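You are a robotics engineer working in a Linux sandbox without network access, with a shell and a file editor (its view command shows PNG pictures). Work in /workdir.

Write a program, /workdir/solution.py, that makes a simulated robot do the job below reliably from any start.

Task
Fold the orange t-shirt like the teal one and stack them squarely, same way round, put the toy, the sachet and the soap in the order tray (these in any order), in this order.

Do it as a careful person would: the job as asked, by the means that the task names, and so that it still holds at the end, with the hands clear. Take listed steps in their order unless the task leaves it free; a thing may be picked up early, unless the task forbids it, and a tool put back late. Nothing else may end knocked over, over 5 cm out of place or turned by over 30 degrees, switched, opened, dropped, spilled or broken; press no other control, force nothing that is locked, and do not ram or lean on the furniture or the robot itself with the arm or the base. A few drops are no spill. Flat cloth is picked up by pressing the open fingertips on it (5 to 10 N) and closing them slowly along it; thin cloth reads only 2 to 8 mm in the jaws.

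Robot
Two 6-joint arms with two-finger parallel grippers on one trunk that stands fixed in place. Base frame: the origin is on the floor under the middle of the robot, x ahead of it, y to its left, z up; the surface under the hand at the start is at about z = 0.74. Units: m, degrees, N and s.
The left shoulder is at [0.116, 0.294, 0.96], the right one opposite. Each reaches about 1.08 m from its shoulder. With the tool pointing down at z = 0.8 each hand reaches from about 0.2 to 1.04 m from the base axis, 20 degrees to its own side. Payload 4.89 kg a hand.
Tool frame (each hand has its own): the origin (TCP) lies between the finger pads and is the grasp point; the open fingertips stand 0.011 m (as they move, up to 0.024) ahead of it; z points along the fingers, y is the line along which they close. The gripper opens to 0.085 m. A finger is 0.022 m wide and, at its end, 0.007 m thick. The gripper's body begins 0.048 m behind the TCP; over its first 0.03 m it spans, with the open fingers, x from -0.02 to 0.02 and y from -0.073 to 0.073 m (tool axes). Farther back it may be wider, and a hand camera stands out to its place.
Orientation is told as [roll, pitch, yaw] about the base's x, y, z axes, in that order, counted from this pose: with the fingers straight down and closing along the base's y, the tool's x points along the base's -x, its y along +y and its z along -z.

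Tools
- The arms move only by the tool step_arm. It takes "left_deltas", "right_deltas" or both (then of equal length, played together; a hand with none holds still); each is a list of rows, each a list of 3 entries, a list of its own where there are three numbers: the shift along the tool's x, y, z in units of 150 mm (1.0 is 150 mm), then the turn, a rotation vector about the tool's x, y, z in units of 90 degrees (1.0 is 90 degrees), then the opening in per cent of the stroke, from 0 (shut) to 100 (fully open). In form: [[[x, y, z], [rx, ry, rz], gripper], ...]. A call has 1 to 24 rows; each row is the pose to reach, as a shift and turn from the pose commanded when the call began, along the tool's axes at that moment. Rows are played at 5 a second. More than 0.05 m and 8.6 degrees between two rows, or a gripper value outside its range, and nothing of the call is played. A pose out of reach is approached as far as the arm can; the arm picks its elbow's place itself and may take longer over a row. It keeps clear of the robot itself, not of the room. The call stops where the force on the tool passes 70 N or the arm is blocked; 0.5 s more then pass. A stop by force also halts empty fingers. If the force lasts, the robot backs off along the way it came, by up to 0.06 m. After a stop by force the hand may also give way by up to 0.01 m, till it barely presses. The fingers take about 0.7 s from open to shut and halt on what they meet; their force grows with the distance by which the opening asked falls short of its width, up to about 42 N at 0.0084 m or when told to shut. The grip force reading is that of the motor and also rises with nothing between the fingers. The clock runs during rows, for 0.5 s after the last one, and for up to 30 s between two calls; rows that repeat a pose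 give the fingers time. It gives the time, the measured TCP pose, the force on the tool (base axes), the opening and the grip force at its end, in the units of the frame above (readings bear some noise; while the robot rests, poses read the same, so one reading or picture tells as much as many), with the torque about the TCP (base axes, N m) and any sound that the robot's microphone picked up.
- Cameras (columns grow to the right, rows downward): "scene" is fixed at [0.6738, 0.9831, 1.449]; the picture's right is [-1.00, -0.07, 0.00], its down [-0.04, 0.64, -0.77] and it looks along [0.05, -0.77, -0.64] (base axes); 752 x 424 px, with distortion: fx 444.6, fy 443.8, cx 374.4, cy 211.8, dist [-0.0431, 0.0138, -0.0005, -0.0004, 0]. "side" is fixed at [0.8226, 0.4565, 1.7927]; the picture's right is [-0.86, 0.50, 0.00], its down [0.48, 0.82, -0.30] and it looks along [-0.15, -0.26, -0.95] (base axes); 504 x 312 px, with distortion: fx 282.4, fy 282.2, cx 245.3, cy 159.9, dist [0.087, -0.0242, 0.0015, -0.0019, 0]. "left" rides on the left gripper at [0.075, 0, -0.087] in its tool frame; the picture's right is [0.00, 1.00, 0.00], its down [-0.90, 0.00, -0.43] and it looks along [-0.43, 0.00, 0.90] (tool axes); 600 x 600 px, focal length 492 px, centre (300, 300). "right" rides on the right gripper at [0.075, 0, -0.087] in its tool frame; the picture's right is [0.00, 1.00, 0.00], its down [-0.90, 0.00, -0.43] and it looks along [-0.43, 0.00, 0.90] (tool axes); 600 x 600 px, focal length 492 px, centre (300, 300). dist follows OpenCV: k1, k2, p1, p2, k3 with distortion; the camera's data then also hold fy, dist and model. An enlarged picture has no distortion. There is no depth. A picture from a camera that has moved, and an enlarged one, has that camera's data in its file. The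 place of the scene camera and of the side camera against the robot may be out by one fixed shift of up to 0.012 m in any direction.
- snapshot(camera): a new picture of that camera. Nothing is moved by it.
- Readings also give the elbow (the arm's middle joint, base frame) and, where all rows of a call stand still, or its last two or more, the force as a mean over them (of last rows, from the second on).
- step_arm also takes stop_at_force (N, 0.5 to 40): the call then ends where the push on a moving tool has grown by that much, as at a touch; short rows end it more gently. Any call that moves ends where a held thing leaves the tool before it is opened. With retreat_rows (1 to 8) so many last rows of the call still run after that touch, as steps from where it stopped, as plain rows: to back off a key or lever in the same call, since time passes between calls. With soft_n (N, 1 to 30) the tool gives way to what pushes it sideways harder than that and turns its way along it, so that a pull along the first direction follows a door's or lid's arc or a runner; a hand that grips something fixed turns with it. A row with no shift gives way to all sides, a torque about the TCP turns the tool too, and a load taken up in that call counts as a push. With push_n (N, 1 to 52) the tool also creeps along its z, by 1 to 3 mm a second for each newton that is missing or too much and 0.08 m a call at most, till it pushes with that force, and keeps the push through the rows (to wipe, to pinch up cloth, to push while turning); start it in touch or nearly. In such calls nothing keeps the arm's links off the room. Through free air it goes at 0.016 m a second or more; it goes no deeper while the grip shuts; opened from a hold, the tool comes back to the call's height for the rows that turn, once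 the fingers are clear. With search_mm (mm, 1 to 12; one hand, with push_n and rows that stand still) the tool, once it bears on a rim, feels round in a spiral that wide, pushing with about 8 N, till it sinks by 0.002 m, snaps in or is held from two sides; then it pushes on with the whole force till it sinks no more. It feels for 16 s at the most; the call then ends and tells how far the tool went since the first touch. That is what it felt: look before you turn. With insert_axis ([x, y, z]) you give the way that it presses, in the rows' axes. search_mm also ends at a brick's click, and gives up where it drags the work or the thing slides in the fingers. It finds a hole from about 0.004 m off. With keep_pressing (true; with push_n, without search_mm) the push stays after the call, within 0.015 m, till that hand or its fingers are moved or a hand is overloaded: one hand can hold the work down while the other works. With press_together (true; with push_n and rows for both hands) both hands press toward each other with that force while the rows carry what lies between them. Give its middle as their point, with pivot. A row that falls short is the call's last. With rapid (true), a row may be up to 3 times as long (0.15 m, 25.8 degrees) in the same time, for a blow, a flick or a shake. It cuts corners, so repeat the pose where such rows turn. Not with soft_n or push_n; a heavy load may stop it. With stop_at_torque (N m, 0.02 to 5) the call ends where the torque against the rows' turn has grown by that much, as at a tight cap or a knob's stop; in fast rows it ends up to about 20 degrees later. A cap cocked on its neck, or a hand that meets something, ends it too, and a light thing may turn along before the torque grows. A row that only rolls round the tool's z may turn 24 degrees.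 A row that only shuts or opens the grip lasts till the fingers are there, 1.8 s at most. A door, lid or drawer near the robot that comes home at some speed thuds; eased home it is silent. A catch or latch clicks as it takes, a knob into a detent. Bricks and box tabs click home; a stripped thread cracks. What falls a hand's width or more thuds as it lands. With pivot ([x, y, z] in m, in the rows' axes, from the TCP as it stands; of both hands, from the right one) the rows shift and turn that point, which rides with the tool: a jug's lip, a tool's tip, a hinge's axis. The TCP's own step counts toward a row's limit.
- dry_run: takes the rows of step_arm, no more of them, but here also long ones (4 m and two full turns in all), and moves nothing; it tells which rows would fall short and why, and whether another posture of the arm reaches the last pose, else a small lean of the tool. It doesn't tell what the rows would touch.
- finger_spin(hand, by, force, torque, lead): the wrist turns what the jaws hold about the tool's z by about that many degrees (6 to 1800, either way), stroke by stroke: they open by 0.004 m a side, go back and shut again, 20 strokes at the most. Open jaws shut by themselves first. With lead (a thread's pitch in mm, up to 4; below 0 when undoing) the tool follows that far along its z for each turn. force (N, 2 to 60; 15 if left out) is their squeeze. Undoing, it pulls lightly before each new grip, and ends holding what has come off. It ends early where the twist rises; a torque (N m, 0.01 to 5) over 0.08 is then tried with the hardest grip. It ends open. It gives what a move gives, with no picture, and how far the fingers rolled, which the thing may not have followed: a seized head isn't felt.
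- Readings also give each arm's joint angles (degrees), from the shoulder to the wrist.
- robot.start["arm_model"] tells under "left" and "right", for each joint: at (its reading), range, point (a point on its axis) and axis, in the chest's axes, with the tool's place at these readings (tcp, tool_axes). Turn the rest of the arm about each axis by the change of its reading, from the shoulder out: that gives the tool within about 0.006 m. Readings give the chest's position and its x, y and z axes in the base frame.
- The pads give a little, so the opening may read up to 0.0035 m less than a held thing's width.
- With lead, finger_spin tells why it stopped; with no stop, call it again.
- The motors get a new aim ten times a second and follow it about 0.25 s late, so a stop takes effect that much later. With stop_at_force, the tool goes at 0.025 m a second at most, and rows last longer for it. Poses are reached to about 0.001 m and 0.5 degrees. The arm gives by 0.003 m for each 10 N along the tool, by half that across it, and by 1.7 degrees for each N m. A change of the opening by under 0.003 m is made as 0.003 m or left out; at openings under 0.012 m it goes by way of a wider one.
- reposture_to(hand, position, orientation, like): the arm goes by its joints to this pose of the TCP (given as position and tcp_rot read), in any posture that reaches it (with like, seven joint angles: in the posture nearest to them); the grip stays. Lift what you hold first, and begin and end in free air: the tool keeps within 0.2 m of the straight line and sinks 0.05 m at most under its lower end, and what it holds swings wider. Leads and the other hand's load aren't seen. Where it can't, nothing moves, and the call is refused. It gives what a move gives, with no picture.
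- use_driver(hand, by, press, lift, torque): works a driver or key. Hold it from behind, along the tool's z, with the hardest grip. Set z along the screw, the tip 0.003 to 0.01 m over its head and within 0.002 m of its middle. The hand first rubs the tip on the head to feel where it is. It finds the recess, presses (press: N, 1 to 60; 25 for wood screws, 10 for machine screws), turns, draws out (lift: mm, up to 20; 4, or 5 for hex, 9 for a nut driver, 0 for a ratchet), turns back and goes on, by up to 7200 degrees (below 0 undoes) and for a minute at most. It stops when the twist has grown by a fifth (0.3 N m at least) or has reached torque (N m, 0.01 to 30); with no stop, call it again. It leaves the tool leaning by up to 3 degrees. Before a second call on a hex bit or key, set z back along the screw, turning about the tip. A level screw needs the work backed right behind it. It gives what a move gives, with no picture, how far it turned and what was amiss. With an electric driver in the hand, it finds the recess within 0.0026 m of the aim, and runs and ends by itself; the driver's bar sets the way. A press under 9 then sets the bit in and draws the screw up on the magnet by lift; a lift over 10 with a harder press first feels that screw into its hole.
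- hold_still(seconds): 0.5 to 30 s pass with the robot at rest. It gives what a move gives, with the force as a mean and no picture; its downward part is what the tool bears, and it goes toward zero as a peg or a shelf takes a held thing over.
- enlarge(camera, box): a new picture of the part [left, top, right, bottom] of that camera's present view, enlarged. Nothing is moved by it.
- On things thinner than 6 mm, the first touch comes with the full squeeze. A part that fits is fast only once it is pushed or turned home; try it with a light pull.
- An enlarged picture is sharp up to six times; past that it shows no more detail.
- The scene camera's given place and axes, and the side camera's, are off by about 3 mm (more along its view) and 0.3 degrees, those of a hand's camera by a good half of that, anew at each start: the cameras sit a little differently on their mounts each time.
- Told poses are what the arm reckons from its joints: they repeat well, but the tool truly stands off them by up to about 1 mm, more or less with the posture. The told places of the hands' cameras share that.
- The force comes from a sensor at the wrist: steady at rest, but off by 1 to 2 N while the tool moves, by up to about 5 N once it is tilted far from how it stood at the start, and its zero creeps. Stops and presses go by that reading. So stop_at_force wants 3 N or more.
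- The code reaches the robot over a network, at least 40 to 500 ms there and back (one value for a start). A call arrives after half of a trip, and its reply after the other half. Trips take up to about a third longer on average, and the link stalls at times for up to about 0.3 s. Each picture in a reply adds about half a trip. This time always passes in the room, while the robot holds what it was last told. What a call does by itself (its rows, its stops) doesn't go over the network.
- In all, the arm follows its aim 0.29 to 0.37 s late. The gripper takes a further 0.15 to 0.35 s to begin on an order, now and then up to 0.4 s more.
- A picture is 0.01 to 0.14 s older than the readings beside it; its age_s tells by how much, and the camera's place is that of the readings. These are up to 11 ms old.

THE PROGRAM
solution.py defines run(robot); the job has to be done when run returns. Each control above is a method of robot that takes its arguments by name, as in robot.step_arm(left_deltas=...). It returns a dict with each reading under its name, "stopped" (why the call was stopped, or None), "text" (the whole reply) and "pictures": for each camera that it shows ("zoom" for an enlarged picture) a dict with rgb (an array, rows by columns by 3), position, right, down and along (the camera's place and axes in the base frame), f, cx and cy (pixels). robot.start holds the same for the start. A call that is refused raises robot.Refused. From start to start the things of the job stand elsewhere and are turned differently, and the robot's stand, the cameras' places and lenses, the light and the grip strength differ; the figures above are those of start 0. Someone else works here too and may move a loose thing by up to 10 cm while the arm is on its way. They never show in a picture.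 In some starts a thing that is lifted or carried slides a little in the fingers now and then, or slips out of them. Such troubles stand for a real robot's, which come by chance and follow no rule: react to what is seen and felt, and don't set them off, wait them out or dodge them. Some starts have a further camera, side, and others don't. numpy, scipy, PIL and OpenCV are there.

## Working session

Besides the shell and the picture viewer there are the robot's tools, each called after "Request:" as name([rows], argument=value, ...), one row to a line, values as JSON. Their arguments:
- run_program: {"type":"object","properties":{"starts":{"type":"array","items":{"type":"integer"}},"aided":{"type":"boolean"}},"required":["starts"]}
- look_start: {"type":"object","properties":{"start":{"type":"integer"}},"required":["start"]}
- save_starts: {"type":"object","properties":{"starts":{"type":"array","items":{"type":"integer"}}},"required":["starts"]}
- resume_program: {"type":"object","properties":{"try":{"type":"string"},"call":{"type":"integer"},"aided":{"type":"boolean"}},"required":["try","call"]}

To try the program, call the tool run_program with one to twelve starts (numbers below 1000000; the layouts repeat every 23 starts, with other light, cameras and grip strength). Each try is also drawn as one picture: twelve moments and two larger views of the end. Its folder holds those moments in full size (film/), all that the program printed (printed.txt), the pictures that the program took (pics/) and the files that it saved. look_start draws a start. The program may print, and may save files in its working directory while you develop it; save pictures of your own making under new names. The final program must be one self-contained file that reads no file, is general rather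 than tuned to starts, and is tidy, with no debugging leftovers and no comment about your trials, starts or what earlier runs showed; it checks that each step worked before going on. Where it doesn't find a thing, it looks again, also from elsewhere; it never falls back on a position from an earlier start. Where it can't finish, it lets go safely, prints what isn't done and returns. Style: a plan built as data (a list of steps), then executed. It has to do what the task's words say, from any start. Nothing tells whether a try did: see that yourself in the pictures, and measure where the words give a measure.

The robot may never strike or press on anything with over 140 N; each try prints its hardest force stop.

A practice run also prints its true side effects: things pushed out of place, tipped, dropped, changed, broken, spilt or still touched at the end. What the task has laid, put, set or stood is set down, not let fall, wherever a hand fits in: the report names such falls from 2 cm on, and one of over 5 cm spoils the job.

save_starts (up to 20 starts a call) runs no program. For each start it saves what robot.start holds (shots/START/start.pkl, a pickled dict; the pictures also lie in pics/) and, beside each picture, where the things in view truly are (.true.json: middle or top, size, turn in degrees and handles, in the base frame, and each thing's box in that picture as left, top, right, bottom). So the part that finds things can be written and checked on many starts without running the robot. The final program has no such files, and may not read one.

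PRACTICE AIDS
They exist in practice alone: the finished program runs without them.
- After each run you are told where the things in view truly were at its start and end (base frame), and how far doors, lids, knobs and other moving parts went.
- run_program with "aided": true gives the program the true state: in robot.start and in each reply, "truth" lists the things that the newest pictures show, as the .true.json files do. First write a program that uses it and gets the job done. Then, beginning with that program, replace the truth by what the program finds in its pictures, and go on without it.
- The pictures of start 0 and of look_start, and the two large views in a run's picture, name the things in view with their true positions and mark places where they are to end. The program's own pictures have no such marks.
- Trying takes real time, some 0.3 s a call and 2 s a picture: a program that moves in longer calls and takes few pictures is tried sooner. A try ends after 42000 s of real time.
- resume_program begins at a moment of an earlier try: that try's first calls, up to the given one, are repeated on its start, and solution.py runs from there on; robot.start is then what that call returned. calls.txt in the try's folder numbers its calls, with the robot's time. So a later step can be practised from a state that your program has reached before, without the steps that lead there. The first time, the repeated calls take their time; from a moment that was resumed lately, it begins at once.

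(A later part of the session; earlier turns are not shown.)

```bash
cd /workdir; cat src/b_boxes.py src/b_cloth.py
```

```text
# ---------------------------------------------------------------- solid things in pictures

PILE_TOP = TABLE + 0.04

# Length and width of a thing, and the heights over the table between which its colour shows.
SHAPES = {
    "teal": (0.235, 0.210, 0.027, 0.035),
    "tray": (0.150, 0.150, 0.003, 0.035),
    "toy": (0.068, 0.031, 0.008, 0.014),
    "sachet": (0.060, 0.042, 0.004, 0.014),
    "soap": (0.062, 0.038, 0.002, 0.021),
}


class Box:
    """The rectangle round a footprint."""

    def __init__(self, points):
        centre, size, angle = cv2.minAreaRect(np.asarray(points, np.float32))
        self.centre, self.length, self.width = vec(*centre), max(size), min(size)
        self.yaw = wrap(angle if size[0] >= size[1] else angle + 90, 180)

    def corners(self):
        along, aside = way(self.yaw) * self.length / 2, across(way(self.yaw)) * self.width / 2
        return self.centre + np.array([along + aside, along - aside, -along - aside, -along + aside])

    def misfit(self, name):
        length, width = SHAPES[name][:2]
        return max(abs(self.length / length - 1), abs(self.width / width - 1))


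def cast(picture, pixels, z):
    """Where the rays through these pixels of a hand camera meet the plane at height z."""
    x, y = (pixels[:, 0] - picture["cx"]) / picture["f"], (pixels[:, 1] - picture["cy"]) / picture["f"]
    rays = picture["along"] + x[:, None] * picture["right"] + y[:, None] * picture["down"]
    reach = (z - picture["position"][2]) / np.minimum(rays[:, 2], -0.05)
    return (picture["position"] + reach[:, None] * rays)[:, :2].astype(np.float32)


def find_box(picture, name, tolerance, base=TABLE):
    """The patch of a thing's colour whose footprint comes closest to its size, or None."""
    gap = 0.007 * picture["f"] / (picture["position"][2] - base)
    mask = morph(morph(coloured(picture["rgb"], name), cv2.MORPH_OPEN, 1), cv2.MORPH_CLOSE, gap)
    boxes = []
    for contour in cv2.findContours(mask.astype(np.uint8), cv2.RETR_EXTERNAL, cv2.CHAIN_APPROX_SIMPLE)[0]:
        if cv2.contourArea(contour) > 60:
            pixels = cv2.convexHull(contour)[:, 0] + 0.5
            low, high = (cv2.convexHull(1000 * cast(picture, pixels, base + z)) for z in SHAPES[name][2:])
            area, footprint = cv2.intersectConvexConvex(low, high)
            if area > 0:
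                boxes.append(Box(footprint[:, 0] / 1000))
    best = min(boxes, key=lambda box: box.misfit(name), default=None)
    return best if best and best.misfit(name) < tolerance else None


def collar_marks(picture, box, heading):
    """How strongly the seams of a collar show at that end of the teal shirt."""
    grid = Grid(box.centre - 0.15, box.centre + 0.15, 0.001)
    rgb, _ = grid.view(picture, PILE_TOP)
    shade = np.log(rgb.max(2).astype(np.float32) + 8)
    lines = cv2.GaussianBlur(shade, (0, 0), 5) - cv2.GaussianBlur(shade, (0, 0), 1.5)
    run, aside = (grid.xy - box.centre) @ way(heading), (grid.xy - box.centre) @ across(way(heading))
    patch = morph(coloured(rgb, "teal"), cv2.MORPH_ERODE, 12) & (run > 0.04) & (run < 0.088) & (np.abs(aside) < 0.055)
    return np.sqrt(np.mean(lines[patch] ** 2)) if patch.any() else 0.0


# ---------------------------------------------------------------- cloth in pictures

class Tip:
    """A pointed corner of the cloth's outline."""

    def __init__(self, point, out, angle, quality, index):
        self.point, self.out, self.angle, self.quality, self.index = point, out, angle, quality, index


class Cloth:
    """The shirt as one picture shows it, drawn on a level raster."""

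    STEP = 0.002

    def __init__(self, picture, grid, z):
        self.grid = grid
        self.rgb, self.seen = grid.view(picture, z)
        share, _ = grid.view(picture, z, coloured(picture["rgb"], "orange").astype(np.float32))
        self.plain = largest(morph(share > 0.5, cv2.MORPH_OPEN, 0.002 / grid.cell))
        self.mask = ndimage.binary_fill_holes(morph(self.plain, cv2.MORPH_CLOSE, 0.002 / grid.cell))
        self.area = self.mask.sum() * grid.cell ** 2
        self.rim = self.even_rim() if self.area > 2e-4 else None

    def even_rim(self):
        """The outline, counter-clockwise and evenly spaced."""
        rim = ndimage.gaussian_filter1d(outline(self.grid, self.mask), 1.5, axis=0, mode="wrap")
        if cv2.contourArea(rim.astype(np.float32), oriented=True) < 0:
            rim = rim[::-1]
        rim = np.vstack([rim, rim[:1]])
        run = np.concatenate([[0], np.cumsum(np.linalg.norm(np.diff(rim, axis=0), axis=1))])
        return np.stack([np.interp(np.arange(0, run[-1], self.STEP), run, c) for c in rim.T], 1)

    def creases(self):
        """How steeply the shading changes, per centimetre, inside the cloth."""
        inside = morph(self.plain, cv2.MORPH_ERODE, 0.003 / self.grid.cell).astype(np.float32)
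        sigma = 0.003 / self.grid.cell
        shade = np.log(self.rgb[..., 0].astype(np.float32) + 8)
        shade = cv2.GaussianBlur(shade * inside, (0, 0), sigma) / (cv2.GaussianBlur(inside, (0, 0), sigma) + 1e-6)
        return np.hypot(*np.gradient(shade)) * 0.01 / self.grid.cell, inside > 0

    def tips(self, arm=10):
        """Corners of the outline; crisp corners of smooth cloth get the best quality."""
        rim, count = self.rim, len(self.rim)
        ahead, behind = np.roll(rim, -arm, 0) - rim, np.roll(rim, arm, 0) - rim
        angle = np.degrees(np.arctan2(ahead[:, 0] * behind[:, 1] - ahead[:, 1] * behind[:, 0],
                                      np.sum(ahead * behind, 1))) % 360
        steep, inside = self.creases()
        found = []
        for i in np.flatnonzero((angle == ndimage.minimum_filter1d(angle, 2 * arm + 1, mode="wrap")) & (angle < 135)):
            sides = [rim[(i + s * np.arange(2, arm + 1)) % count] for s in (1, -1)]
            ways = [unit(side[-1] - side[0]) for side in sides]
            opening = math.degrees(math.acos(np.clip(ways[0] @ ways[1], -1, 1)))
            out = -unit(unit(ahead[i]) + unit(behind[i]))
            close = rim[(i + np.arange(-3, 4)) % count]
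            point = close[np.argmax(close @ out)]
            near = inside & (np.linalg.norm(self.grid.xy - (point - 0.01 * out), axis=2) < 0.022)
            rough = np.sqrt(np.mean(steep[near] ** 2)) if near.any() else 1.0
            quality = np.clip((135 - opening) / 40, 0, 1) * np.clip(1.25 - 4 * rough, 0.15, 1)
            found.append(Tip(point, out, opening, quality, i))
        return found

    def print_area(self):
        """Area of the picture on the shirt's front that shows."""
        holes = morph(self.mask & ~self.plain, cv2.MORPH_OPEN, 0.002 / self.grid.cell)
        return holes.sum() * self.grid.cell ** 2

    def overhang(self, a, b):
        """How far the cloth reaches past the line through two points, on its lesser side."""
        beyond = (self.rim - a) @ across(unit(b - a))
        return max(0.0, min(beyond.max(), -beyond.min()))

    def follow(self, tip, sense, length):
        """The outline from a tip on, in one sense, for a length."""
        return self.rim[(tip.index + sense * np.arange(int(length / self.STEP) + 1)) % len(self.rim)]

    def between(self, a, b):
        """Sense and length of the shorter way along the outline from one tip to another."""
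        steps = (b.index - a.index + len(self.rim) // 2) % len(self.rim) - len(self.rim) // 2
        return (1 if steps > 0 else -1), abs(steps) * self.STEP

    def profile(self, tip, sense, length):
        """Run along, and depth inside, the chord of a stretch of the outline."""
        path = self.follow(tip, sense, length) - tip.point
        along = unit(path[-1])
        return path @ along, path @ across(along) * sense

    def is_flank(self, cuff, hem):
        """Whether the outline runs from a cuff's upper corner along cuff and side seam to the hem's corner."""
        span = np.linalg.norm(hem.point - cuff.point)
        sense, length = self.between(cuff, hem)
        if not 0.30 < span < 0.41 or length > 1.4 * span or self.overhang(cuff.point, hem.point) > 0.03:
            return False
        run, depth = self.profile(cuff, sense, length)
        sleeve, armpit, body = (run > 0.03) & (run < 0.075), (run > 0.06) & (run < 0.17), run > span - 0.08
        notch = depth[armpit].max()
        return (max(depth[sleeve].min() + 0.02, depth[body].max() + 0.012, depth.max() - 0.004, 0.035) < notch < 0.12
                and depth[run > 0.17].min() > -0.012)

    def is_shoulders(self, cuff, collar):
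        """Whether the outline runs from a cuff's upper corner over shoulder and neck to the far collar point."""
        span = np.linalg.norm(collar.point - cuff.point)
        sense, length = self.between(cuff, collar)
        if not 0.26 < span < 0.37 or not 0.30 < length < 0.43:
            return False
        run, depth = self.profile(cuff, sense, 0.18)
        if run[-1] < 0.165 or depth.max() > 0.007:
            return False
        _, bulge = self.profile(cuff, sense, length)
        _, armpit = self.profile(cuff, -sense, 0.24)
        _, neck = self.profile(collar, -sense, 0.115)
        return bulge.min() < -0.02 and armpit[10:85].max() > 0.018 and neck.max() > 0.0075

    def neck(self, toward):
        """The middle between the collar points at the end that faces a direction, or None."""
        hull = cv2.convexHull(self.rim.astype(np.float32), returnPoints=False)[:, 0]
        hull = np.sort(hull)
        for i, j in zip(hull, np.roll(hull, -1)):
            chord = self.rim[j] - self.rim[i]
            notch = (self.rim[np.arange(i, i + (j - i) % len(self.rim)) % len(self.rim)] - self.rim[i]) @ across(unit(chord))
            if 0.07 < np.linalg.norm(chord) < 0.145 and -across(unit(chord)) @ toward > 0.9 and 0.006 < notch.max() < 0.04:
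                return (self.rim[i] + self.rim[j]) / 2
        return None

    def side(self, origin, along, out, start, end):
        """The straight line that best follows one side: a point of it, its direction, and how far the side strays."""
        run, reach = (self.rim - origin) @ along, (self.rim - origin) @ out
        marks = np.arange(start, end, 0.005)
        found = np.array([(t, reach[np.abs(run - t) < 0.004].max()) for t in marks if np.any(np.abs(run - t) < 0.004)])
        if len(found) < max(3, len(marks) // 2):
            raise Trouble("a side of the shirt is not where it should be")
        line = optimize.least_squares(lambda p: p[0] + p[1] * found[:, 0] - found[:, 1],
                                      [np.median(found[:, 1]), 0.0], loss="soft_l1", f_scale=0.002)
        return origin + line.x[0] * out, unit(along + line.x[1] * out), np.abs(line.fun).max()

    def farthest(self, direction):
        return self.rim[np.argmax(self.rim @ direction)]

    def middle(self):
        return (self.rim.min(0) + self.rim.max(0)) / 2
```

```bash
cd /workdir; cat src/c_hands.py src/d_eyes.py
```

```text
# ---------------------------------------------------------------- two hands on the cloth

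HOVER = 0.085
CLEARANCE = 0.025
SOFT_GRIP = 11.0
UPRIGHT = vec(0.0, 0.0)
LEANS = np.array([UPRIGHT] + [size * way(d) for size in (5, 10, 15, 20, 26, 32, 40, 48, 56, 64, 72) for d in range(0, 360, 20)])


class Options:
    """Ways for one hand to have its fingertips at a place, cheapest first, without those that the arm cannot take."""

    def __init__(self, hand, tips, opening, yaws, leans, costs, rise=0.0):
        axes = tipped(yaws, leans)
        positions = tcp_over(tips, axes, opening)
        posture = Posture(hand, positions, axes, opening)
        good = posture.fits & Posture(hand, positions + rise * UP, axes).reached
        order = [i for i in np.argsort(costs) if good[i]][:120]
        self.yaws, self.leans, self.costs, self.balls = yaws[order], leans[order], costs[order], posture.balls[order]


def choose(options):
    """For each hand the yaw and lean that cost least and keep the arms clear of each other; None if there are none."""
    if not all(len(own.costs) for own in options.values()):
        return None
    picks = {h: 0 for h in options}
    if len(options) == 2:
        left, right, least = options["left"], options["right"], math.inf
        for i, own in enumerate(left.costs):
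            count = np.searchsorted(right.costs, least - own)
            if count == 0:
                break
            clear = np.flatnonzero(gap_between(left.balls[i], right.balls[:count]) > CLEARANCE)
            if len(clear):
                least, picks = own + right.costs[clear[0]], {"left": i, "right": clear[0]}
        if least == math.inf:
            return None
    return {h: (options[h].yaws[i], options[h].leans[i]) for h, i in picks.items()}


class Pinch:
    """Where and how one hand takes the cloth: so far in from a point of its rim, with the jaws so far open.

    At a corner the jaws close across it; at an edge they close from the outside inward.
    """

    def __init__(self, point, out, inset, opening, edge=False, height=0.0015, lean=UPRIGHT):
        self.point, self.out, self.inset, self.opening, self.edge, self.height = point, out, inset, opening, edge, height
        self.yaw, self.lean, self.wish = None, None, lean
        self.scoop = SCOOP

    def spot(self):
        return self.point - self.inset * self.out

    def pose(self, rise=0.0):
        axes = tipped(self.yaw, self.lean)
        return tcp_over(at(self.spot(), TABLE + self.height + rise), axes, self.opening), axes, self.opening

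    def closing(self):
        """Waypoints that shut the jaws; at an edge the inner finger stays where it is and the outer one gathers the cloth."""
        if not (self.edge and self.scoop):
            return [(None, None, 0.0)]
        position, axes, _ = self.pose()
        return [(None, None, None), (position + at(self.grip() - self.spot(), 0.0), axes, 0.0, 4), (None, None, 0.0)]

    def grip(self):
        """The point of the cloth that comes to be between the fingertips."""
        return self.spot() - self.edge * (STROKE * self.opening / 200 - 0.003) * self.out

    def options(self, hand, turn):
        """The ways to take the cloth here if the hand is then to turn by so many degrees."""
        tips = at(self.spot(), TABLE + self.height)
        skews = (0, 10, -10) if self.edge else (0, 15, -15, 30, -30, 45, -45, 60, -60)
        skew, flip, pitch = np.array(list(itertools.product(skews, (0, 180), range(-40, 41, 5))), float).T
        ahead = outward(hand, tips) + 9 * SIDE[hand]
        twist = wrap(bearing(self.out) + 90 * self.edge + flip + skew - ahead)
        facing = np.array([way(yaw) for yaw in ahead + twist])
        leans = self.wish + (pitch - facing @ self.wish)[:, None] * facing
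        costs = ((skew / (10 if self.edge else 30)) ** 2 + np.sum((leans - self.wish) ** 2, 1) / 20 ** 2
                 + (np.maximum(np.abs(twist), np.abs(twist + turn)) / 155) ** 6)
        return Options(hand, tips, self.opening, ahead + twist, leans, costs, HOVER)

    def adjust(self, cloth):
        """Moves the pinch to where a close picture shows its edge or corner."""
        offsets = np.zeros((0, 2)) if cloth.rim is None else cloth.rim - self.point
        beyond, aside = offsets @ self.out, np.abs(offsets @ across(self.out))
        close = (np.abs(beyond) < 0.028) & (aside < (0.01 if self.edge else 0.02))
        if not close.any():
            raise Trouble("the shirt is not where it was seen")
        if self.edge:
            self.point = self.point + beyond[close].max() * self.out
        else:
            tips = [t.point for t in cloth.tips() if np.linalg.norm(t.point - self.point) < 0.018 and t.out @ self.out > 0.6]
            self.point = min(tips or [self.point], key=lambda point: np.linalg.norm(point - self.point))


def edge_pinch(cloth, through, out, bite, height=0.0015, lean=UPRIGHT):
    """A pinch of so much of the edge, where a line through a point leaves the cloth."""
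    offsets = cloth.rim - through
    lane = np.abs(offsets @ across(out)) < 0.01
    if not lane.any():
        raise Trouble("an edge of the shirt is not where it should be")
    gape = bite + 0.006
    return Pinch(through + (offsets[lane] @ out).max() * out, out, bite - gape / 2, 100 * gape / STROKE, True, height, lean)


def lag(height):
    """How far the cloth on the table is drawn toward a hand that lifts its edge so high."""
    return max(height - 0.03, 0.3 * height)


def plan_pinches(pinches, turns=None):
    """Gives both pinches a yaw and a lean that the arms reach without meeting; returns whether there are any."""
    chosen = choose({h: pinches[h].options(h, turns[h] if turns else 0.0) for h in HANDS})
    for h in chosen or ():
        pinches[h].yaw, pinches[h].lean = chosen[h]
    return chosen is not None


def heading_of(places):
    """Bearing from the right hand's place to the left hand's."""
    return 90 + wrap(bearing(places["left"] - places["right"]) - 90)


def spots_of(pinches):
    return {h: pinches[h].spot() for h in HANDS}


def bar(centre, height, heading, span):
    """Fingertip places at the two ends of a level line."""
    return {h: at(centre + SIDE[h] * span / 2 * way(heading), TABLE + height) for h in HANDS}


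def holding(tips, yaws, wishes, before):
    """Yaws and leans for shut hands at these places: as wished and as before, as far as reach and clearance allow."""
    options = {}
    for h in tips:
        ahead = outward(h, tips[h]) + 9 * SIDE[h]
        yaw = ahead + np.clip(yaws[h] - ahead, -155, 155)
        leans = np.vstack([wishes[h], before[h], LEANS])
        costs = np.sum((leans - wishes[h]) ** 2 + 0.5 * (leans - before[h]) ** 2, 1)
        options[h] = Options(h, tips[h], 0.0, np.full(len(leans), yaw), leans, costs)
    chosen = choose(options)
    if chosen is None:
        raise Trouble("the arms cannot carry the shirt there")
    return chosen


def shut_at(tips, yaw, lean):
    axes = tipped(yaw, lean)
    return tcp_over(tips, axes, 0.0), axes, 0.0


def holders(arms):
    """The hands that are shut on cloth."""
    return [h for h in HANDS if arms.opening[h] < 1 and arms.width[h] > 0.001]


class Hold:
    """Both hands with the cloth in them."""

    def __init__(self, arms, pinches):
        self.arms, self.pinches = arms, pinches
        self.grips = {h: pinches[h].grip() for h in HANDS}
        self.yaws, self.leans, self.wishes = ({h: getattr(pinches[h], key) for h in HANDS} for key in ("yaw", "lean", "wish"))

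    def tips(self):
        return {h: self.arms.position[h] + tips_ahead(0.0) * self.arms.axes[h][:, 2] for h in HANDS}

    def carry(self, *stations, turns=None, lean=None, **options):
        """Moves the fingertips through the stations, turning and leaning evenly, and checks that both still hold."""
        routes, first = {h: [] for h in HANDS}, dict(self.wishes)
        for k, tips in enumerate(stations, 1):
            for h in HANDS:
                self.yaws[h] += turns[h] / len(stations) if turns else 0.0
                self.wishes[h] = first[h] if lean is None else first[h] + (lean - first[h]) * k / len(stations)
            for h, (yaw, own) in holding(tips, self.yaws, self.wishes, self.leans).items():
                self.leans[h] = own
                routes[h].append(shut_at(tips[h], yaw, own))
        why = self.arms.move(routes, **options)
        if why and "stop_at_force" not in options:
            raise Trouble("the hands were stopped (%s)" % why)
        if holders(self.arms) != list(HANDS):
            raise Trouble("the shirt slipped out of a hand")

    def swing_to(self, tips, turns, **options):
        """Brings the fingertips to these places by shifting and turning the line between them."""
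        start, end = (np.append(sum(ends.values()) / 2, (heading_of(ends), np.linalg.norm((ends["left"] - ends["right"])[:2])))
                      for ends in (self.tips(), tips))
        start[2] = max(start[2], TABLE + 0.08)
        slope = (tips["left"][2] - tips["right"][2]) / 2
        stations = []
        for part in np.linspace(0.0, 1.0, 6):
            x, y, z, heading, span = start + part * (end - start)
            stations.append({h: place + part * slope * SIDE[h] * UP for h, place in bar(vec(x, y), z - TABLE, heading, span).items()})
        self.carry(*stations, turns=turns, lean=UPRIGHT, **options)

    def let_go(self, sweep=UPRIGHT):
        """Opens the hands and draws them back, first along the cloth by a sweep."""
        arms = self.arms
        arms.move({h: [(None, None, max(42.0, self.pinches[h].opening))] for h in HANDS})
        swept = {h: arms.position[h] + at(sweep, 0.3 * np.linalg.norm(sweep)) for h in HANDS}
        arms.move({h: [(swept[h],)] * int(sweep.any()) + [(swept[h] + 0.045 * UP - 0.04 * arms.axes[h][:, 2],)] for h in HANDS})


def take(arms, pinches):
    """Looks at both places once more from close by, then pinches the cloth there."""
    hover = {h: pinches[h].pose(HOVER) for h in HANDS}
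    if arms.hurry({h: [(hover[h][0] - 0.05 * hover[h][1][:, 2], *hover[h][1:]), hover[h]] for h in HANDS}):
        raise Trouble("the hands did not get to the shirt")
    for h, pinch in pinches.items():
        was = pinch.point
        pinch.adjust(Cloth(arms.picture(h), Grid(pinch.point - 0.06, pinch.point + 0.06, 0.0005), TABLE + pinch.height + 0.002))
        log("pinch", h, pinch.point, "adjusted", pinch.point - was, "yaw", pinch.yaw, "lean", pinch.lean)
    arms.move({h: [pinches[h].pose(0.04), pinches[h].pose(0.008), pinches[h].pose()] + pinches[h].closing() for h in HANDS})
    for _ in range(2):
        soft = [h for h in holders(arms) if arms.reply[h + "_grasp_force"] < SOFT_GRIP]
        if soft:
            arms.move({h: [(None, None, 17.0), (None, None, 0.0)] for h in soft})
    if holders(arms) != list(HANDS):
        raise Trouble("the fingers did not catch the cloth")
    return Hold(arms, pinches)


# ---------------------------------------------------------------- looking for things

CAMERA_PLACE = vec(0.075, 0.0, -0.087)
CAMERA_ALONG = unit(vec(-0.43, 0.0, 0.90))
CAMERA_SLANT = 25.5
LOOKOUTS = [(0.75, 0.33), (0.55, 0.40), (0.95, 0.30), (0.75, 0.60), (0.75, 0.05), (0.40, 0.15), (0.95, -0.10)]


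def viewing(hand, target, distance, yaw=None):
    """A pose from which the hand's camera sees a point from as steeply above as the arm allows."""
    for slant in np.arange(0.0, 61.0, 5.0):
        axes = tool(outward(hand, target) if yaw is None else yaw, slant - CAMERA_SLANT)
        position = target - axes @ (distance * CAMERA_ALONG + CAMERA_PLACE)
        if reaches(hand, position, axes):
            break
    return position, axes, 100.0


def clear_of_table(arms, hand, height=0.13):
    """A first waypoint straight up, for a hand that stands low."""
    position = arms.position[hand]
    return [(at(position, TABLE + height),)] if position[2] < TABLE + height - 0.02 else []


def look_at(arms, xy, distance):
    """A picture of a place on the table, taken by the left hand."""
    arms.hurry({"left": clear_of_table(arms, "left") + [viewing("left", at(xy, TABLE), distance)]})
    return arms.picture("left")


def search(arms, name, hint=None):
    """Finds a thing roughly: where it was last seen, or else from one lookout after another."""
    for xy in ([] if hint is None else [hint]) + LOOKOUTS:
        box = find_box(look_at(arms, xy, 0.55), name, 0.45)
        if box:
            return box
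    raise Trouble("the %s is nowhere to be seen" % name)


def measure(arms, name, distance, hint=None):
    """Finds a thing and looks at it squarely from close by; returns its footprint and that picture."""
    for _ in range(4):
        hint = search(arms, name).centre if hint is None else hint
        picture = look_at(arms, hint, distance)
        box = find_box(picture, name, 0.45)
        if box and box.misfit(name) < 0.2 and np.linalg.norm(box.centre - hint) < 0.1 * distance:
            return box, picture
        hint = (box or search(arms, name, hint)).centre
    raise Trouble("the %s cannot be made out clearly" % name)
```

```bash
cd /workdir; cat src/e_open.py
```

```text
# ---------------------------------------------------------------- opening the shirt

# The shirt's pattern: how far its points lie from the middle line, and how far from the hem.
LENGTH = 0.465
HEM_HALF, CUFF_HALF = 0.173, 0.264
CUFF_RUN = 0.355
FLANK_SLANT = 14.3
FOLD_HALF = 0.102
LAY_HEADING = -6.0
WORK = Grid((0.15, -0.85), (1.3, 0.35), 0.001)


class Frame:
    """Axes on the table: the run goes along the shirt toward its collar, the reach across it away from the robot."""

    def __init__(self, origin, along, out):
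        self.origin, self.along, self.out = origin, along, out

    def place(self, run, reach):
        return self.origin + run * self.along + reach * self.out

    def read(self, points):
        return (points - self.origin) @ self.along, (points - self.origin) @ self.out


def look_at_shirt(job, height=0.003):
    """The whole shirt as the right hand sees it from high up."""
    arms, aim = job.arms, vec(min(job.near + 0.05, 0.62), job.left - 0.28)
    others = [aim + vec(0.0, -0.3), aim + vec(-0.12, 0.15)]
    for _ in range(4):
        position = at(aim, TABLE + 0.59)
        arms.hurry({"right": clear_of_table(arms, "right") + [(position, tool(), 100)],
                    "left": clear_of_table(arms, "left") + [(vec(job.near + 0.03, job.left + 0.18, 1.08), tool(), 100)]})
        cloth = Cloth(arms.picture("right"), WORK, TABLE + height)
        if cloth.area < 0.008:
            aim = others.pop(0) if others else aim
        elif cloth.area > 0.05 and abs(cloth.middle()[1] - aim[1]) > 0.09 and -0.6 < cloth.middle()[1] < 0.0:
            aim = vec(aim[0], cloth.middle()[1])
        else:
            break
    if cloth.area < 0.008:
        raise Trouble("the orange shirt is nowhere to be seen")
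    log("LOOK area", cloth.area, "print", cloth.print_area() * 1e4)
    return cloth


def look_at_heap(job, cloth):
    """A closer look, for a shirt that lies in a heap."""
    tips = at(cloth.middle() - vec(0.02, 0.0), TABLE + 0.29)
    axes = next((axes for axes in (tipped(0.0, lean * way(outward("right", tips))) for lean in np.arange(0.0, 40.0, 2.5))
                 if reaches("right", tips, axes)), None)
    if axes is None:
        return cloth
    job.arms.hurry({"right": [(tips + 0.02 * UP, axes, 100)], "left": [(vec(0.55, 0.42, 1.08),)]})
    closer = Cloth(job.arms.picture("right"), WORK, TABLE + 0.003)
    return closer if closer.area > 0.6 * cloth.area else cloth


def lay_down_anyhow(job):
    """Lowers whatever the hands hold to the table and lets go."""
    arms = job.arms
    hands = holders(arms)
    if len(hands) == 1:
        free = OTHER[hands[0]]
        arms.hurry({free: [(arms.position[free] + 0.05 * UP, None, 100),
                           (vec(job.near + 0.05, -0.18 + 0.47 * SIDE[free], 1.1), tool())]})
    if hands:
        span = np.linalg.norm((arms.position["left"] - arms.position["right"])[:2]) if len(hands) == 2 else 0.0
        yaws = {h: outward(h, arms.position[h]) + 9 * SIDE[h] - Posture(h, *arms.pose(h)).roll[0] for h in hands}
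        upright = {h: UPRIGHT for h in hands}
        route = {h: [(arms.position[h] + 0.05 * UP,)] for h in hands}
        for x, height in ((job.near, 0.42), (min(job.near + 0.38, 0.93), 0.02)):
            tips = bar(vec(x, job.left - 0.28), height, 90, span)
            for h, chosen in holding({h: tips[h] for h in hands}, yaws, upright, upright).items():
                route[h].append(shut_at(tips[h], *chosen))
        arms.move(route, swing=14)
    arms.move({h: [(None, None, max(60.0, arms.opening[h]))] for h in HANDS})
    arms.move({h: [(arms.position[h] + 0.05 * UP,)] for h in HANDS})
    job.released = []


def just_released(job, *tips):
    return sum(any(np.linalg.norm(tip.point - place) < 0.06 for place in job.released) for tip in tips)


def keeps_face(cloth, left, right):
    """Whether the same face stays up when the cloth is dragged away from the robot by these two points."""
    return (cloth.grid.xy[cloth.mask].mean(0) - right) @ across(left - right) > 0


def front_is_up(cloth):
    """The picture on the front shows unless the cloth lies doubled over it."""
    return cloth.print_area() > 0.5e-4 or cloth.area < 0.125


def flank_holds(job, cloth, tips, hand):
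    """Cuff and hem corner of one side, the cuff for the given hand; first those that lay the shirt on its front."""
    def merit(pair):
        cuff, hem = pair
        return cuff.quality + hem.quality + 2 * (keeps_face(cloth, cuff.point, hem.point) != front_is_up(cloth))

    flanks = [(a, b) for a, b in itertools.permutations(tips, 2) if cloth.area > 0.10
              and min(a.quality, b.quality) > 0.15 and just_released(job, a, b) < 2 and cloth.is_flank(a, b)]
    for cuff, hem in sorted(flanks, key=merit, reverse=True):
        yield "drape" if hand == "left" else "flank", {hand: cuff, OTHER[hand]: hem}


def shoulder_holds(job, cloth, tips, hand):
    """A cuff, for the given hand, and the far collar point."""
    pairs = [(a, b) for a, b in itertools.permutations(tips, 2) if just_released(job, a, b) < 2 and cloth.is_shoulders(a, b)]
    for cuff, collar in sorted(pairs, key=lambda pair: -pair[0].quality - pair[1].quality):
        yield "shoulders", {hand: cuff, OTHER[hand]: collar}


def corner_holds(job, cloth, tips):
    """Any two corners: the crisper, the farther apart and the more on one side of the cloth, the better."""
    def merit(pair):
        a, b = pair
        return (sum(min(t.quality, 0.45) / 0.45 for t in pair) + 5 * min(np.linalg.norm(a.point - b.point), 0.3)
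                - 40 * cloth.area * cloth.overhang(a.point, b.point) - (0.0, 0.1, 1.0)[just_released(job, a, b)]
                - abs(wrap(bearing(a.point - b.point) - 90)) / 600 - (a.point[0] + b.point[0]) / 4)

    pairs = [(a, b) for a, b in itertools.permutations(tips, 2) if np.linalg.norm(a.point - b.point) > 0.14]
    for left, right in sorted(pairs, key=merit, reverse=True):
        yield "corners", {"left": left, "right": right}


def choose_hold(job, cloth):
    """The most useful pair of corners that both hands can take, and how far each hand is then to turn."""
    tips = [tip for tip in cloth.tips() if tip.point[0] > job.edge]
    log("tips", [(np.round(t.point, 3).tolist(), round(t.angle), round(float(t.quality), 2)) for t in tips])
    for kind, corners in itertools.chain(flank_holds(job, cloth, tips, "left"), shoulder_holds(job, cloth, tips, "left"),
                                         shoulder_holds(job, cloth, tips, "right"), flank_holds(job, cloth, tips, "right"),
                                         corner_holds(job, cloth, tips)):
        pinches = {h: Pinch(corners[h].point, corners[h].out, 0.015, 40.0) for h in HANDS}
        heading = heading_of(spots_of(pinches))
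        if abs(heading - 90) > 120:
            continue
        if kind == "drape":
            slant = -FLANK_SLANT if keeps_face(cloth, corners["left"].point, corners["right"].point) else FLANK_SLANT
            turns = {h: 90 + LAY_HEADING + slant - heading for h in HANDS}
        else:
            turns = {h: 90 - heading if kind == "flank" else wrap(90 * SIDE[h] - bearing(pinches[h].out)) for h in HANDS}
        if plan_pinches(pinches, turns):
            log("HOLD", kind, [p.point.round(3).tolist() for p in pinches.values()], [round(p.yaw) for p in pinches.values()], turns)
            return kind, pinches, turns
    raise Trouble("no two corners of the shirt can be reached")


def spread(job, hold, turns, kind):
    """Lifts the shirt, draws it taut between the hands and lays it out away from the robot."""
    depth = 0.45 if kind == "shoulders" else 0.42
    y = job.left - (0.25 if kind == "shoulders" else 0.30)
    end = vec(min(job.near + depth - 0.03, 0.97), y)
    start = vec(end[0] - depth - 0.09, y)
    hold.swing_to(bar(start, depth, 90, max(np.linalg.norm(hold.grips["left"] - hold.grips["right"]) - 0.02, 0.2)), turns, swing=14)
    hold.carry(bar(start, depth, 90, 0.6), stop_at_force=3.5)
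    span = np.linalg.norm(np.subtract(*hold.tips().values())) - 0.015
    log("taut", span)
    hold.carry(bar(start + vec(0.01, 0.0), depth - 0.02, 90, span), bar((start + end) / 2, depth / 2, 90, span), bar(end, 0.011, 90, span))
    hold.let_go()
    job.released = [tips[:2] for tips in bar(end, 0.0, 90, span).values()]


def drape(job, hold, turns):
    """Lays the shirt out by one side, collar to the left, and brings that side back over it, which makes the first fold."""
    frame = Frame(vec(0.0, 0.0), across(way(LAY_HEADING)), way(LAY_HEADING))
    corners = np.array([frame.place(LENGTH, -0.16), frame.place(0, -FOLD_HALF - HEM_HALF), frame.place(CUFF_RUN, -FOLD_HALF - CUFF_HALF)])
    frame.origin = vec(job.near - corners[:, 0].min(), job.left - corners[:, 1].max())
    run = {"left": CUFF_RUN - 0.002, "right": 0.008}
    flap = {"left": CUFF_HALF - FOLD_HALF - 0.014, "right": HEM_HALF - FOLD_HALF - 0.011}

    def dragged(height, left_to_drag):
        reach = flap["left"] - lag(height) - left_to_drag
        return {h: at(frame.place(run[h], reach), TABLE + height + flap[h] - flap["left"]) for h in HANDS}

    def folded(part, height):
        return {h: at(frame.place(run[h], -part * flap[h]), TABLE + 0.013 + height * flap[h]) for h in HANDS}

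    hold.swing_to(dragged(0.53, 0.16), turns, swing=14)
    job.arms.picture("scene")
    hold.carry(dragged(0.40, 0.14), dragged(0.27, 0.07), dragged(0.14, 0.0))
    job.arms.picture("scene")
    hold.carry(folded(0.0, 0.8), folded(0.55, 0.52), folded(0.9, 0.18), folded(1.0, 0.0), step=0.035)
    hold.let_go()
    job.released = [tips[:2] for tips in folded(1.0, 0.0).values()]
    job.frame = frame


def open_shirt(job):
    """Takes the shirt by ever better corners till it lies on its front with its far side folded in."""
    cloth = look_at_shirt(job)
    for _ in range(ROUNDS):
        kind, pinches, turns = choose_hold(job, look_at_heap(job, cloth) if cloth.area < 0.055 else cloth)
        job.frame = None
        try:
            hold = take(job.arms, pinches)
            if kind == "drape":
                drape(job, hold, turns)
            else:
                spread(job, hold, turns, kind)
        except Trouble as trouble:
            log("TROUBLE", trouble)
            lay_down_anyhow(job)
        cloth = job.cloth = look_at_shirt(job)
        if job.frame and lies_ready(job, cloth):
            return
    raise Trouble("the shirt does not come to lie flat")
```

```bash
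cd /workdir; cat src/f_fold.py; cat dev/e6.py; cat dev/devkit.py
```

```text
# ---------------------------------------------------------------- folding and stacking

def along_far_fold(cloth, frame):
    """The frame set on the far fold and the hem as they lie, and how far that fold strays from a straight line."""
    run, _ = frame.read(cloth.rim)
    origin, along, stray = cloth.side(frame.origin, frame.along, frame.out, run.min() + 0.05, run.max() - 0.07)
    frame = Frame(origin, along, -across(along))
    run, reach = frame.read(cloth.rim)
    hem = (run < run.min() + 0.06) & (reach < -0.04) & (reach > -0.17)
    if not hem.any():
        raise Trouble("the hem is not where it should be")
    frame.origin = frame.place(np.median(run[hem]), 0.0)
    return frame, stray


def lies_ready(job, cloth):
    """Whether the shirt lies on its front, straight, with the far side folded in as far as it should be."""
    try:
        frame, stray = along_far_fold(cloth, job.frame)
    except Trouble:
        return False
    neck = cloth.neck(frame.along)
    cuff = frame.read(cloth.farthest(-frame.out))
    hem = frame.read(cloth.farthest(-frame.out - frame.along))
    log("READY stray", stray, "neck", None if neck is None else np.array(frame.read(neck)), "cuff", np.array(cuff), "hem", np.array(hem),
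        "moved", np.array(job.frame.read(frame.origin)), "turn", wrap(bearing(frame.along) - bearing(job.frame.along)))
    if neck is None or cloth.print_area() > 2e-4:
        return False
    length, middle = frame.read(neck)
    job.frame, job.middle, job.length = frame, -middle, length
    return (stray < 0.03 and abs(length - LENGTH) < 0.035 and abs(-middle - FOLD_HALF) < 0.03
            and abs(middle - cuff[1] - CUFF_HALF) < 0.04)


def corner_pinch(cloth, direction, inset, opening, lean):
    """A pinch at the corner that stands out most in a direction."""
    point = cloth.farthest(direction)
    tip = min(cloth.tips(), key=lambda t: np.linalg.norm(t.point - point))
    if np.linalg.norm(tip.point - point) < 0.015:
        return Pinch(tip.point, tip.out, inset, opening, lean=lean * -tip.out)
    return Pinch(point, unit(direction), inset, opening, lean=lean * -unit(direction))


def take_at(arms, pinches, turn=0.0):
    if not plan_pinches(pinches, {h: turn for h in HANDS}):
        raise Trouble("the edges of the shirt cannot be reached")
    return take(arms, pinches)


def fold_near_side(job):
    """Draws the shirt toward the robot by its near cuff and hem corner and folds that side in."""
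    cloth, frame = job.cloth, job.frame
    width = np.clip(2 * job.middle, 0.2, 0.216)
    cuff, hem = -frame.out + 0.2 * frame.along, -frame.out - frame.along
    if NEAR == "corner":
        pinches = {"left": corner_pinch(cloth, cuff, 0.012, 36.0, 25), "right": corner_pinch(cloth, hem, 0.012, 36.0, 25)}
    else:
        pinches = {"left": edge_pinch(cloth, cloth.farthest(cuff) - 0.014 * frame.along, -frame.out, 0.03),
                   "right": edge_pinch(cloth, cloth.farthest(hem) + 0.016 * frame.along, -frame.out, 0.025)}
    hold = take_at(job.arms, pinches)
    shift = max(0.02, frame.place(0.0, -width)[0] - max(job.edge + 0.08, 0.53))
    line = -width - shift
    run, flap = {}, {}
    for h in HANDS:
        run[h], reach = frame.read(hold.grips[h])
        flap[h] = -width - reach
    loss, rest = (0.022 if NEAR == "corner" else 0.008), {"left": 0.016, "right": 0.007}

    def drawn(part):
        heights = {h: 0.02 + part * (0.7 * flap[h] - 0.01) for h in HANDS}
        return {h: at(frame.place(run[h], -width - flap[h] - (0.1 + 0.9 * part) * shift + lag(heights[h])), TABLE + heights[h]) for h in HANDS}

    def folded(part, height):
        return {h: at(frame.place(run[h], line + part * (flap[h] - loss)), TABLE + rest[h] + height * flap[h]) for h in HANDS}

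    hold.carry(drawn(0.0), drawn(0.5), drawn(1.0), step=0.035, lean=UPRIGHT)
    job.arms.picture("scene")
    hold.carry(folded(0.0, 0.8), folded(0.55, 0.52), folded(0.9, 0.18), folded(1.0, 0.0), step=0.035, lean=-NEAR_LEAN * frame.out)
    job.arms.picture("scene")
    hold.let_go(0.012 * frame.out)
    job.cloth = cloth = look_at_shirt(job, 0.008)
    job.frame, stray = along_far_fold(cloth, frame)
    origin, along, near_stray = cloth.side(job.frame.origin, job.frame.along, -job.frame.out, 0.03, LENGTH - 0.06)
    widths = [-job.frame.read(origin + run * along)[1] for run in (0.0, 0.43)]
    neck = cloth.neck(job.frame.along)
    log("STRIP want", width, "widths", np.array(widths), "stray", stray, near_stray, "length", job.frame.read(cloth.rim)[0].max(),
        "neck", None if neck is None else np.array(job.frame.read(neck)), "shift", shift, "moved", np.array(frame.read(job.frame.origin)),
        "turn", wrap(bearing(job.frame.along) - bearing(frame.along)))
    job.widths = widths


def end_pinches(cloth, frame, end, inset, bite, height):
    """Pinches of one end of the strip, so far in from its far side (left hand) and its near side (right hand)."""
    pinches, last = {}, (cloth.rim @ end).max()
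    band = cloth.rim[np.abs(cloth.rim @ end - last + 0.05) < 0.025]
    for h in HANDS:
        side = SIDE[h] * frame.out
        pinches[h] = edge_pinch(cloth, band[np.argmax(band @ side)] - inset * side, end, bite, height)
    return pinches


def find_hem(picture, frame, run):
    """The run of the hem and the reach of its middle, from a picture that shows it near the expected run; else None."""
    centre = frame.place(run, -0.1)
    cloth = Cloth(picture, Grid(centre - 0.2, centre + 0.2, 0.001), TABLE + 0.004)
    if cloth.rim is None:
        return None
    runs, reaches_ = frame.read(cloth.rim)
    free = morph(cloth.seen, cv2.MORPH_ERODE, 4)[tuple(cloth.grid.index(cloth.rim).round().astype(int).T)]
    hem = free & (np.abs(runs - run) < 0.05) & (np.abs(reaches_ + 0.1) < 0.08)
    if hem.sum() < 40:
        return None
    run = np.median(runs[hem])
    sides = reaches_[np.abs(runs - run - 0.025) < 0.015]
    return run, (sides.min() + sides.max()) / 2


def fold_in_half(job):
    """Lifts the strip by its shoulders, which draws the hem nearer, and lays them on the hem."""
    cloth, frame = job.cloth, job.frame
    hold = take_at(job.arms, end_pinches(cloth, frame, frame.along, 0.027, 0.031, 0.002))
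    runs, reaches_ = (dict(zip(HANDS, both)) for both in frame.read(np.array([hold.grips[h] for h in HANDS])))
    free, middle = np.mean(list(runs.values())), np.mean(list(reaches_.values()))
    ahead = frame.read(cloth.rim)[0].max() - free - 0.006

    def station(run, height, aside=0.0):
        return {h: at(frame.place(run + free - runs[h], reaches_[h] + aside - 0.001 * SIDE[h]), TABLE + height) for h in HANDS}

    top = free / 2 - 0.005
    hem = 0.015 + lag(top)
    hold.carry({h: at(hold.grips[h] + 0.012 * frame.along, TABLE + 0.03) for h in HANDS},
               station(free + 0.015, top / 2), station(free + 0.015, top), station(hem + 0.115, 0.12), step=0.04)
    job.arms.picture("scene")
    seen = find_hem(job.arms.picture("right"), frame, hem)
    log("HEM expected", hem, middle, "seen", np.array(seen) if seen else None, "ahead", ahead)
    hem, hem_middle = seen or (hem, middle)
    aside = np.clip(hem_middle - middle, -0.02, 0.02)
    hold.carry(station(hem + ahead + 0.035, 0.06, 0.7 * aside), station(hem + ahead + 0.005, 0.025, aside), station(hem + ahead, 0.010, aside),
               step=0.03, lean=HALF_LEAN * frame.along)
    hold.let_go(-0.012 * frame.along)
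    job.cloth = cloth = look_at_shirt(job, 0.012)
    run, reach = frame.read(cloth.rim)
    log("PACKET run", run.min(), run.max(), "reach", reach.min(), reach.max(), "size", np.ptp(run), np.ptp(reach), "area", cloth.area)


def find_pile(job):
    """Measures where the teal shirt lies and which way its collar points."""
    box, picture = measure(job.arms, "teal", 0.5, job.pile.centre if job.pile else None)
    job.heading = max((box.yaw + turn for turn in (0, 90, 180, 270)),
                      key=lambda heading: collar_marks(picture, box, heading) + 0.005 * math.cos(math.radians(heading)))
    job.pile = box
    log("PILE", box.centre, job.heading)


def stack(job):
    """Takes the packet by its open end, turns it while it hangs and lays it on the pile."""
    cloth, frame = job.cloth, job.frame
    find_pile(job)
    run, reach = frame.read(cloth.rim)
    sides = [cloth.side(frame.origin, frame.along, side, run.min() + 0.04, run.max() - 0.05) for side in (frame.out, -frame.out)]
    along = unit(sides[0][1] + sides[1][1])
    frame = Frame((sides[0][0] + sides[1][0]) / 2, along, -across(along))
    run, _ = frame.read(cloth.rim)
    frame.origin, length = frame.place((run.min() + run.max()) / 2, 0.0), np.ptp(run)
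    if CARRY == "end":
        pinches = end_pinches(cloth, frame, -along, 0.03, 0.04, 0.002)
    else:
        pinches = {h: edge_pinch(cloth, frame.place(0.04 - length / 2, 0.0), SIDE[h] * frame.out, 0.038, 0.001, -12 * SIDE[h] * frame.out) for h in HANDS}
        for pinch in pinches.values():
            pinch.scoop = True
    ahead, turn = way(job.heading), wrap(job.heading - bearing(-along))
    hold = take_at(job.arms, pinches, turn)
    target = Frame(job.pile.centre, -ahead, across(ahead))
    places = {h: frame.read(hold.grips[h]) for h in HANDS}
    hang = length / 2 - np.mean([run for run, _ in places.values()])

    def station(where, back, height):
        return {h: at(where.place(run + back, reach - 0.001 * SIDE[h]), TABLE + height) for h, (run, reach) in places.items()}

    top = PILE_TOP - TABLE
    hold.carry(station(frame, 0.0, 0.035), station(frame, 0.25 * hang, 0.55 * hang), station(frame, 0.6 * hang, hang + top + 0.02), step=0.04)
    job.arms.picture("scene")
    hold.swing_to(station(target, hang + 0.04, hang + top + 0.03), {h: turn for h in HANDS}, step=0.04)
    job.arms.picture("scene")
    hold.carry(station(target, hang, top + hang - 0.01), station(target, 0.5 * hang, top + 0.5 * hang), station(target, 0.12 * hang, top + 0.18 * hang),
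               station(target, 0.0, top + 0.005), step=0.03)
    job.arms.picture("scene")
    hold.let_go(0.01 * ahead if CARRY == "end" else UPRIGHT)
    job.arms.hurry({"right": [(job.arms.position["right"] + 0.06 * UP,), (vec(job.near + 0.05, -0.3, 1.1), tool(), 100)],
                    "left": [(job.arms.position["left"] + 0.06 * UP,), (job.arms.position["left"] + 0.12 * UP,)]})
    look_at_stack(job)


def look_at_stack(job):
    picture = look_at(job.arms, job.pile.centre, 0.5)
    cloth = Cloth(picture, Grid(job.pile.centre - 0.25, job.pile.centre + 0.25, 0.001), PILE_TOP + 0.01)
    run, reach = Frame(job.pile.centre, way(job.heading), across(way(job.heading))).read(cloth.rim)
    log("STACKED run", run.min(), run.max(), "reach", reach.min(), reach.max(), "size", np.ptp(run), np.ptp(reach), "area", cloth.area)
    job.arms.picture("scene")
ROUNDS = 5
NEAR, NEAR_LEAN, SCOOP, HALF_LEAN, CARRY = [
    ('edge', 0, 1, 0, 'end'), ('edge', 30, 1, 0, 'end'), ('corner', 38, 0, 0, 'end'), ('edge', 0, 0, 25, 'side'),
    ('edge', 30, 0, 0, 'end'), ('corner', 38, 1, 25, 'side'), ('edge', 0, 1, 25, 'end'), ('edge', 30, 1, 0, 'side'),
    ('corner', 38, 1, 0, 'end'), ('edge', 0, 1, 0, 'side'), ('edge', 30, 1, 25, 'end'), ('edge', 30, 0, 25, 'end')][START % 12]

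class Job:
    def __init__(self, robot):
        self.R = Logged(robot); self.arms = Arms(self.R); self.seen = {}; self.tray = self.pile = self.frame = None; self.released = []

def pat(J):
    A = J.arms; f = Frame(J.pile.centre, way(J.heading), across(way(J.heading)))
    axes = tool(J.heading, 0)
    P = lambda r, s, h: (tcp_over(at(f.place(r, s), PILE_TOP + h), axes, 100), axes, 100)
    spots = [(-0.09, -0.04), (-0.09, 0.04), (-0.02, 0.0), (0.05, 0.0)]
    A.hurry({'left': [P(*spots[0], 0.08)]})
    A.move({'left': [P(*s, h) for s in spots for h in (0.07, 0.012, 0.012, 0.07)]})
    look_at_stack(J)

def goods(J):
    for name, wish in (('soap', (0.034, -0.003)), ('sachet', (-0.035, 0.034)), ('toy', (-0.028, -0.041))):
        for k in range(3):
            try:
                put_in_tray(J, name, wish); break
            except Trouble as e:
                print(e); log('TROUBLE', e); J.arms.move({'left': [(None, None, 70)]})
    print(list(survey_tray(J)))

def run(robot):
    J = Job(robot); A = J.arms
    try:
        A.hurry({'right': [(vec(0.5, -0.3, 1.15), tool(), 100)]})
        find_pile(J)
        side = J.pile.corners()[:, 0].min()
        J.edge, J.near, J.left = side - 0.03, max(side + 0.01, 0.48), min(J.pile.corners()[:, 1].min() - 0.06, 0.12)
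        log('near', J.near, 'left', J.left, NEAR, NEAR_LEAN, SCOOP, HALF_LEAN, CARRY)
        for step in (open_shirt, fold_near_side, fold_in_half, stack) + ((pat,) if START % 3 == 0 else ()) + (() if 'mock' in os.getcwd() else (goods,)):
            log('STEP', step.__name__)
            step(J)
        print('done')
    except Trouble as e:
        log('TROUBLE', e); print(e)
    except Exception:
        log(traceback.format_exc()); print('EXC')


# development helpers: logging wrapper round the robot
import time, os, re, pickle, traceback
START = int(re.search(r'start(\d+)', os.getcwd()).group(1)) if 'start' in os.getcwd() else -1
EDGES = {0: .42, 1: .57, 2: .22, 3: .52, 4: .37, 5: .27, 6: .47, 7: .37, 8: .37, 9: .42, 10: .47, 11: .42}
def log(*a):
    with open('log.txt', 'a') as f:
        print(*[np.round(x, 3) if isinstance(x, (np.ndarray, float, np.floating)) else x for x in a], file=f)
class Logged:
    def __init__(self, robot):
        self._r = robot; self.start = robot.start; self.Refused = robot.Refused; self.n = 0; self.t0 = time.time(); self.truth = robot.start.get('truth'); self.t = 0
    def __getattr__(self, name):
        f = getattr(self._r, name)
        def call(**k):
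            t0 = time.time(); r = f(**k); self.n += 1
            self.t = r.get('t') or self.t
            if r.get('truth'): self.truth = r['truth']
            if name == 'step_arm':
                rows = len(k.get('left_deltas') or k.get('right_deltas'))
                s = ' | '.join(f"{h[0]} {np.round(r[h+'_position'],3).tolist()} {[round(x) for x in r[h+'_tcp_rot']]} F{r[h+'_contact_force']} w{r[h+'_width']} g{r[h+'_grasp_force']}" for h in ('left', 'right') if h + '_deltas' in k)
                extra = [l for l in r['text'].split('\n') if l.strip() and not re.match(r'(t:|left_|right_|chest|left joints|right joints)', l)]
                log(f"[{self.n}] {rows}r t={r['t']} real={time.time()-t0:.0f} {s} {'STOP ' + r['stopped'][:90] if r['stopped'] else ''} {extra if extra and not r['stopped'] else ''}".replace(', ', ','))
            elif name in ('snapshot', 'enlarge'):
                log(f"[{self.n}] {name} {k.get('camera')} t={r.get('t')} real={time.time()-t0:.0f}")
                if k.get('camera') in ('scene', 'right'): self.say()
            elif name != 'dry_run':
                log(f"[{self.n}] {name} real={time.time()-t0:.0f} {r['text'][:300]}")
            return r
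        return call
    def thing(self, name='orange t-shirt'):
        for t in self.truth or []:
            if t['name'] == name: return t
    def say(self):
        t = self.thing()
        if t: log('   TRUTH', t.get('own_corners'), 'neck', t.get('neck'), 'open', t.get('lies_open'), 'top', t.get('top_z'))
```

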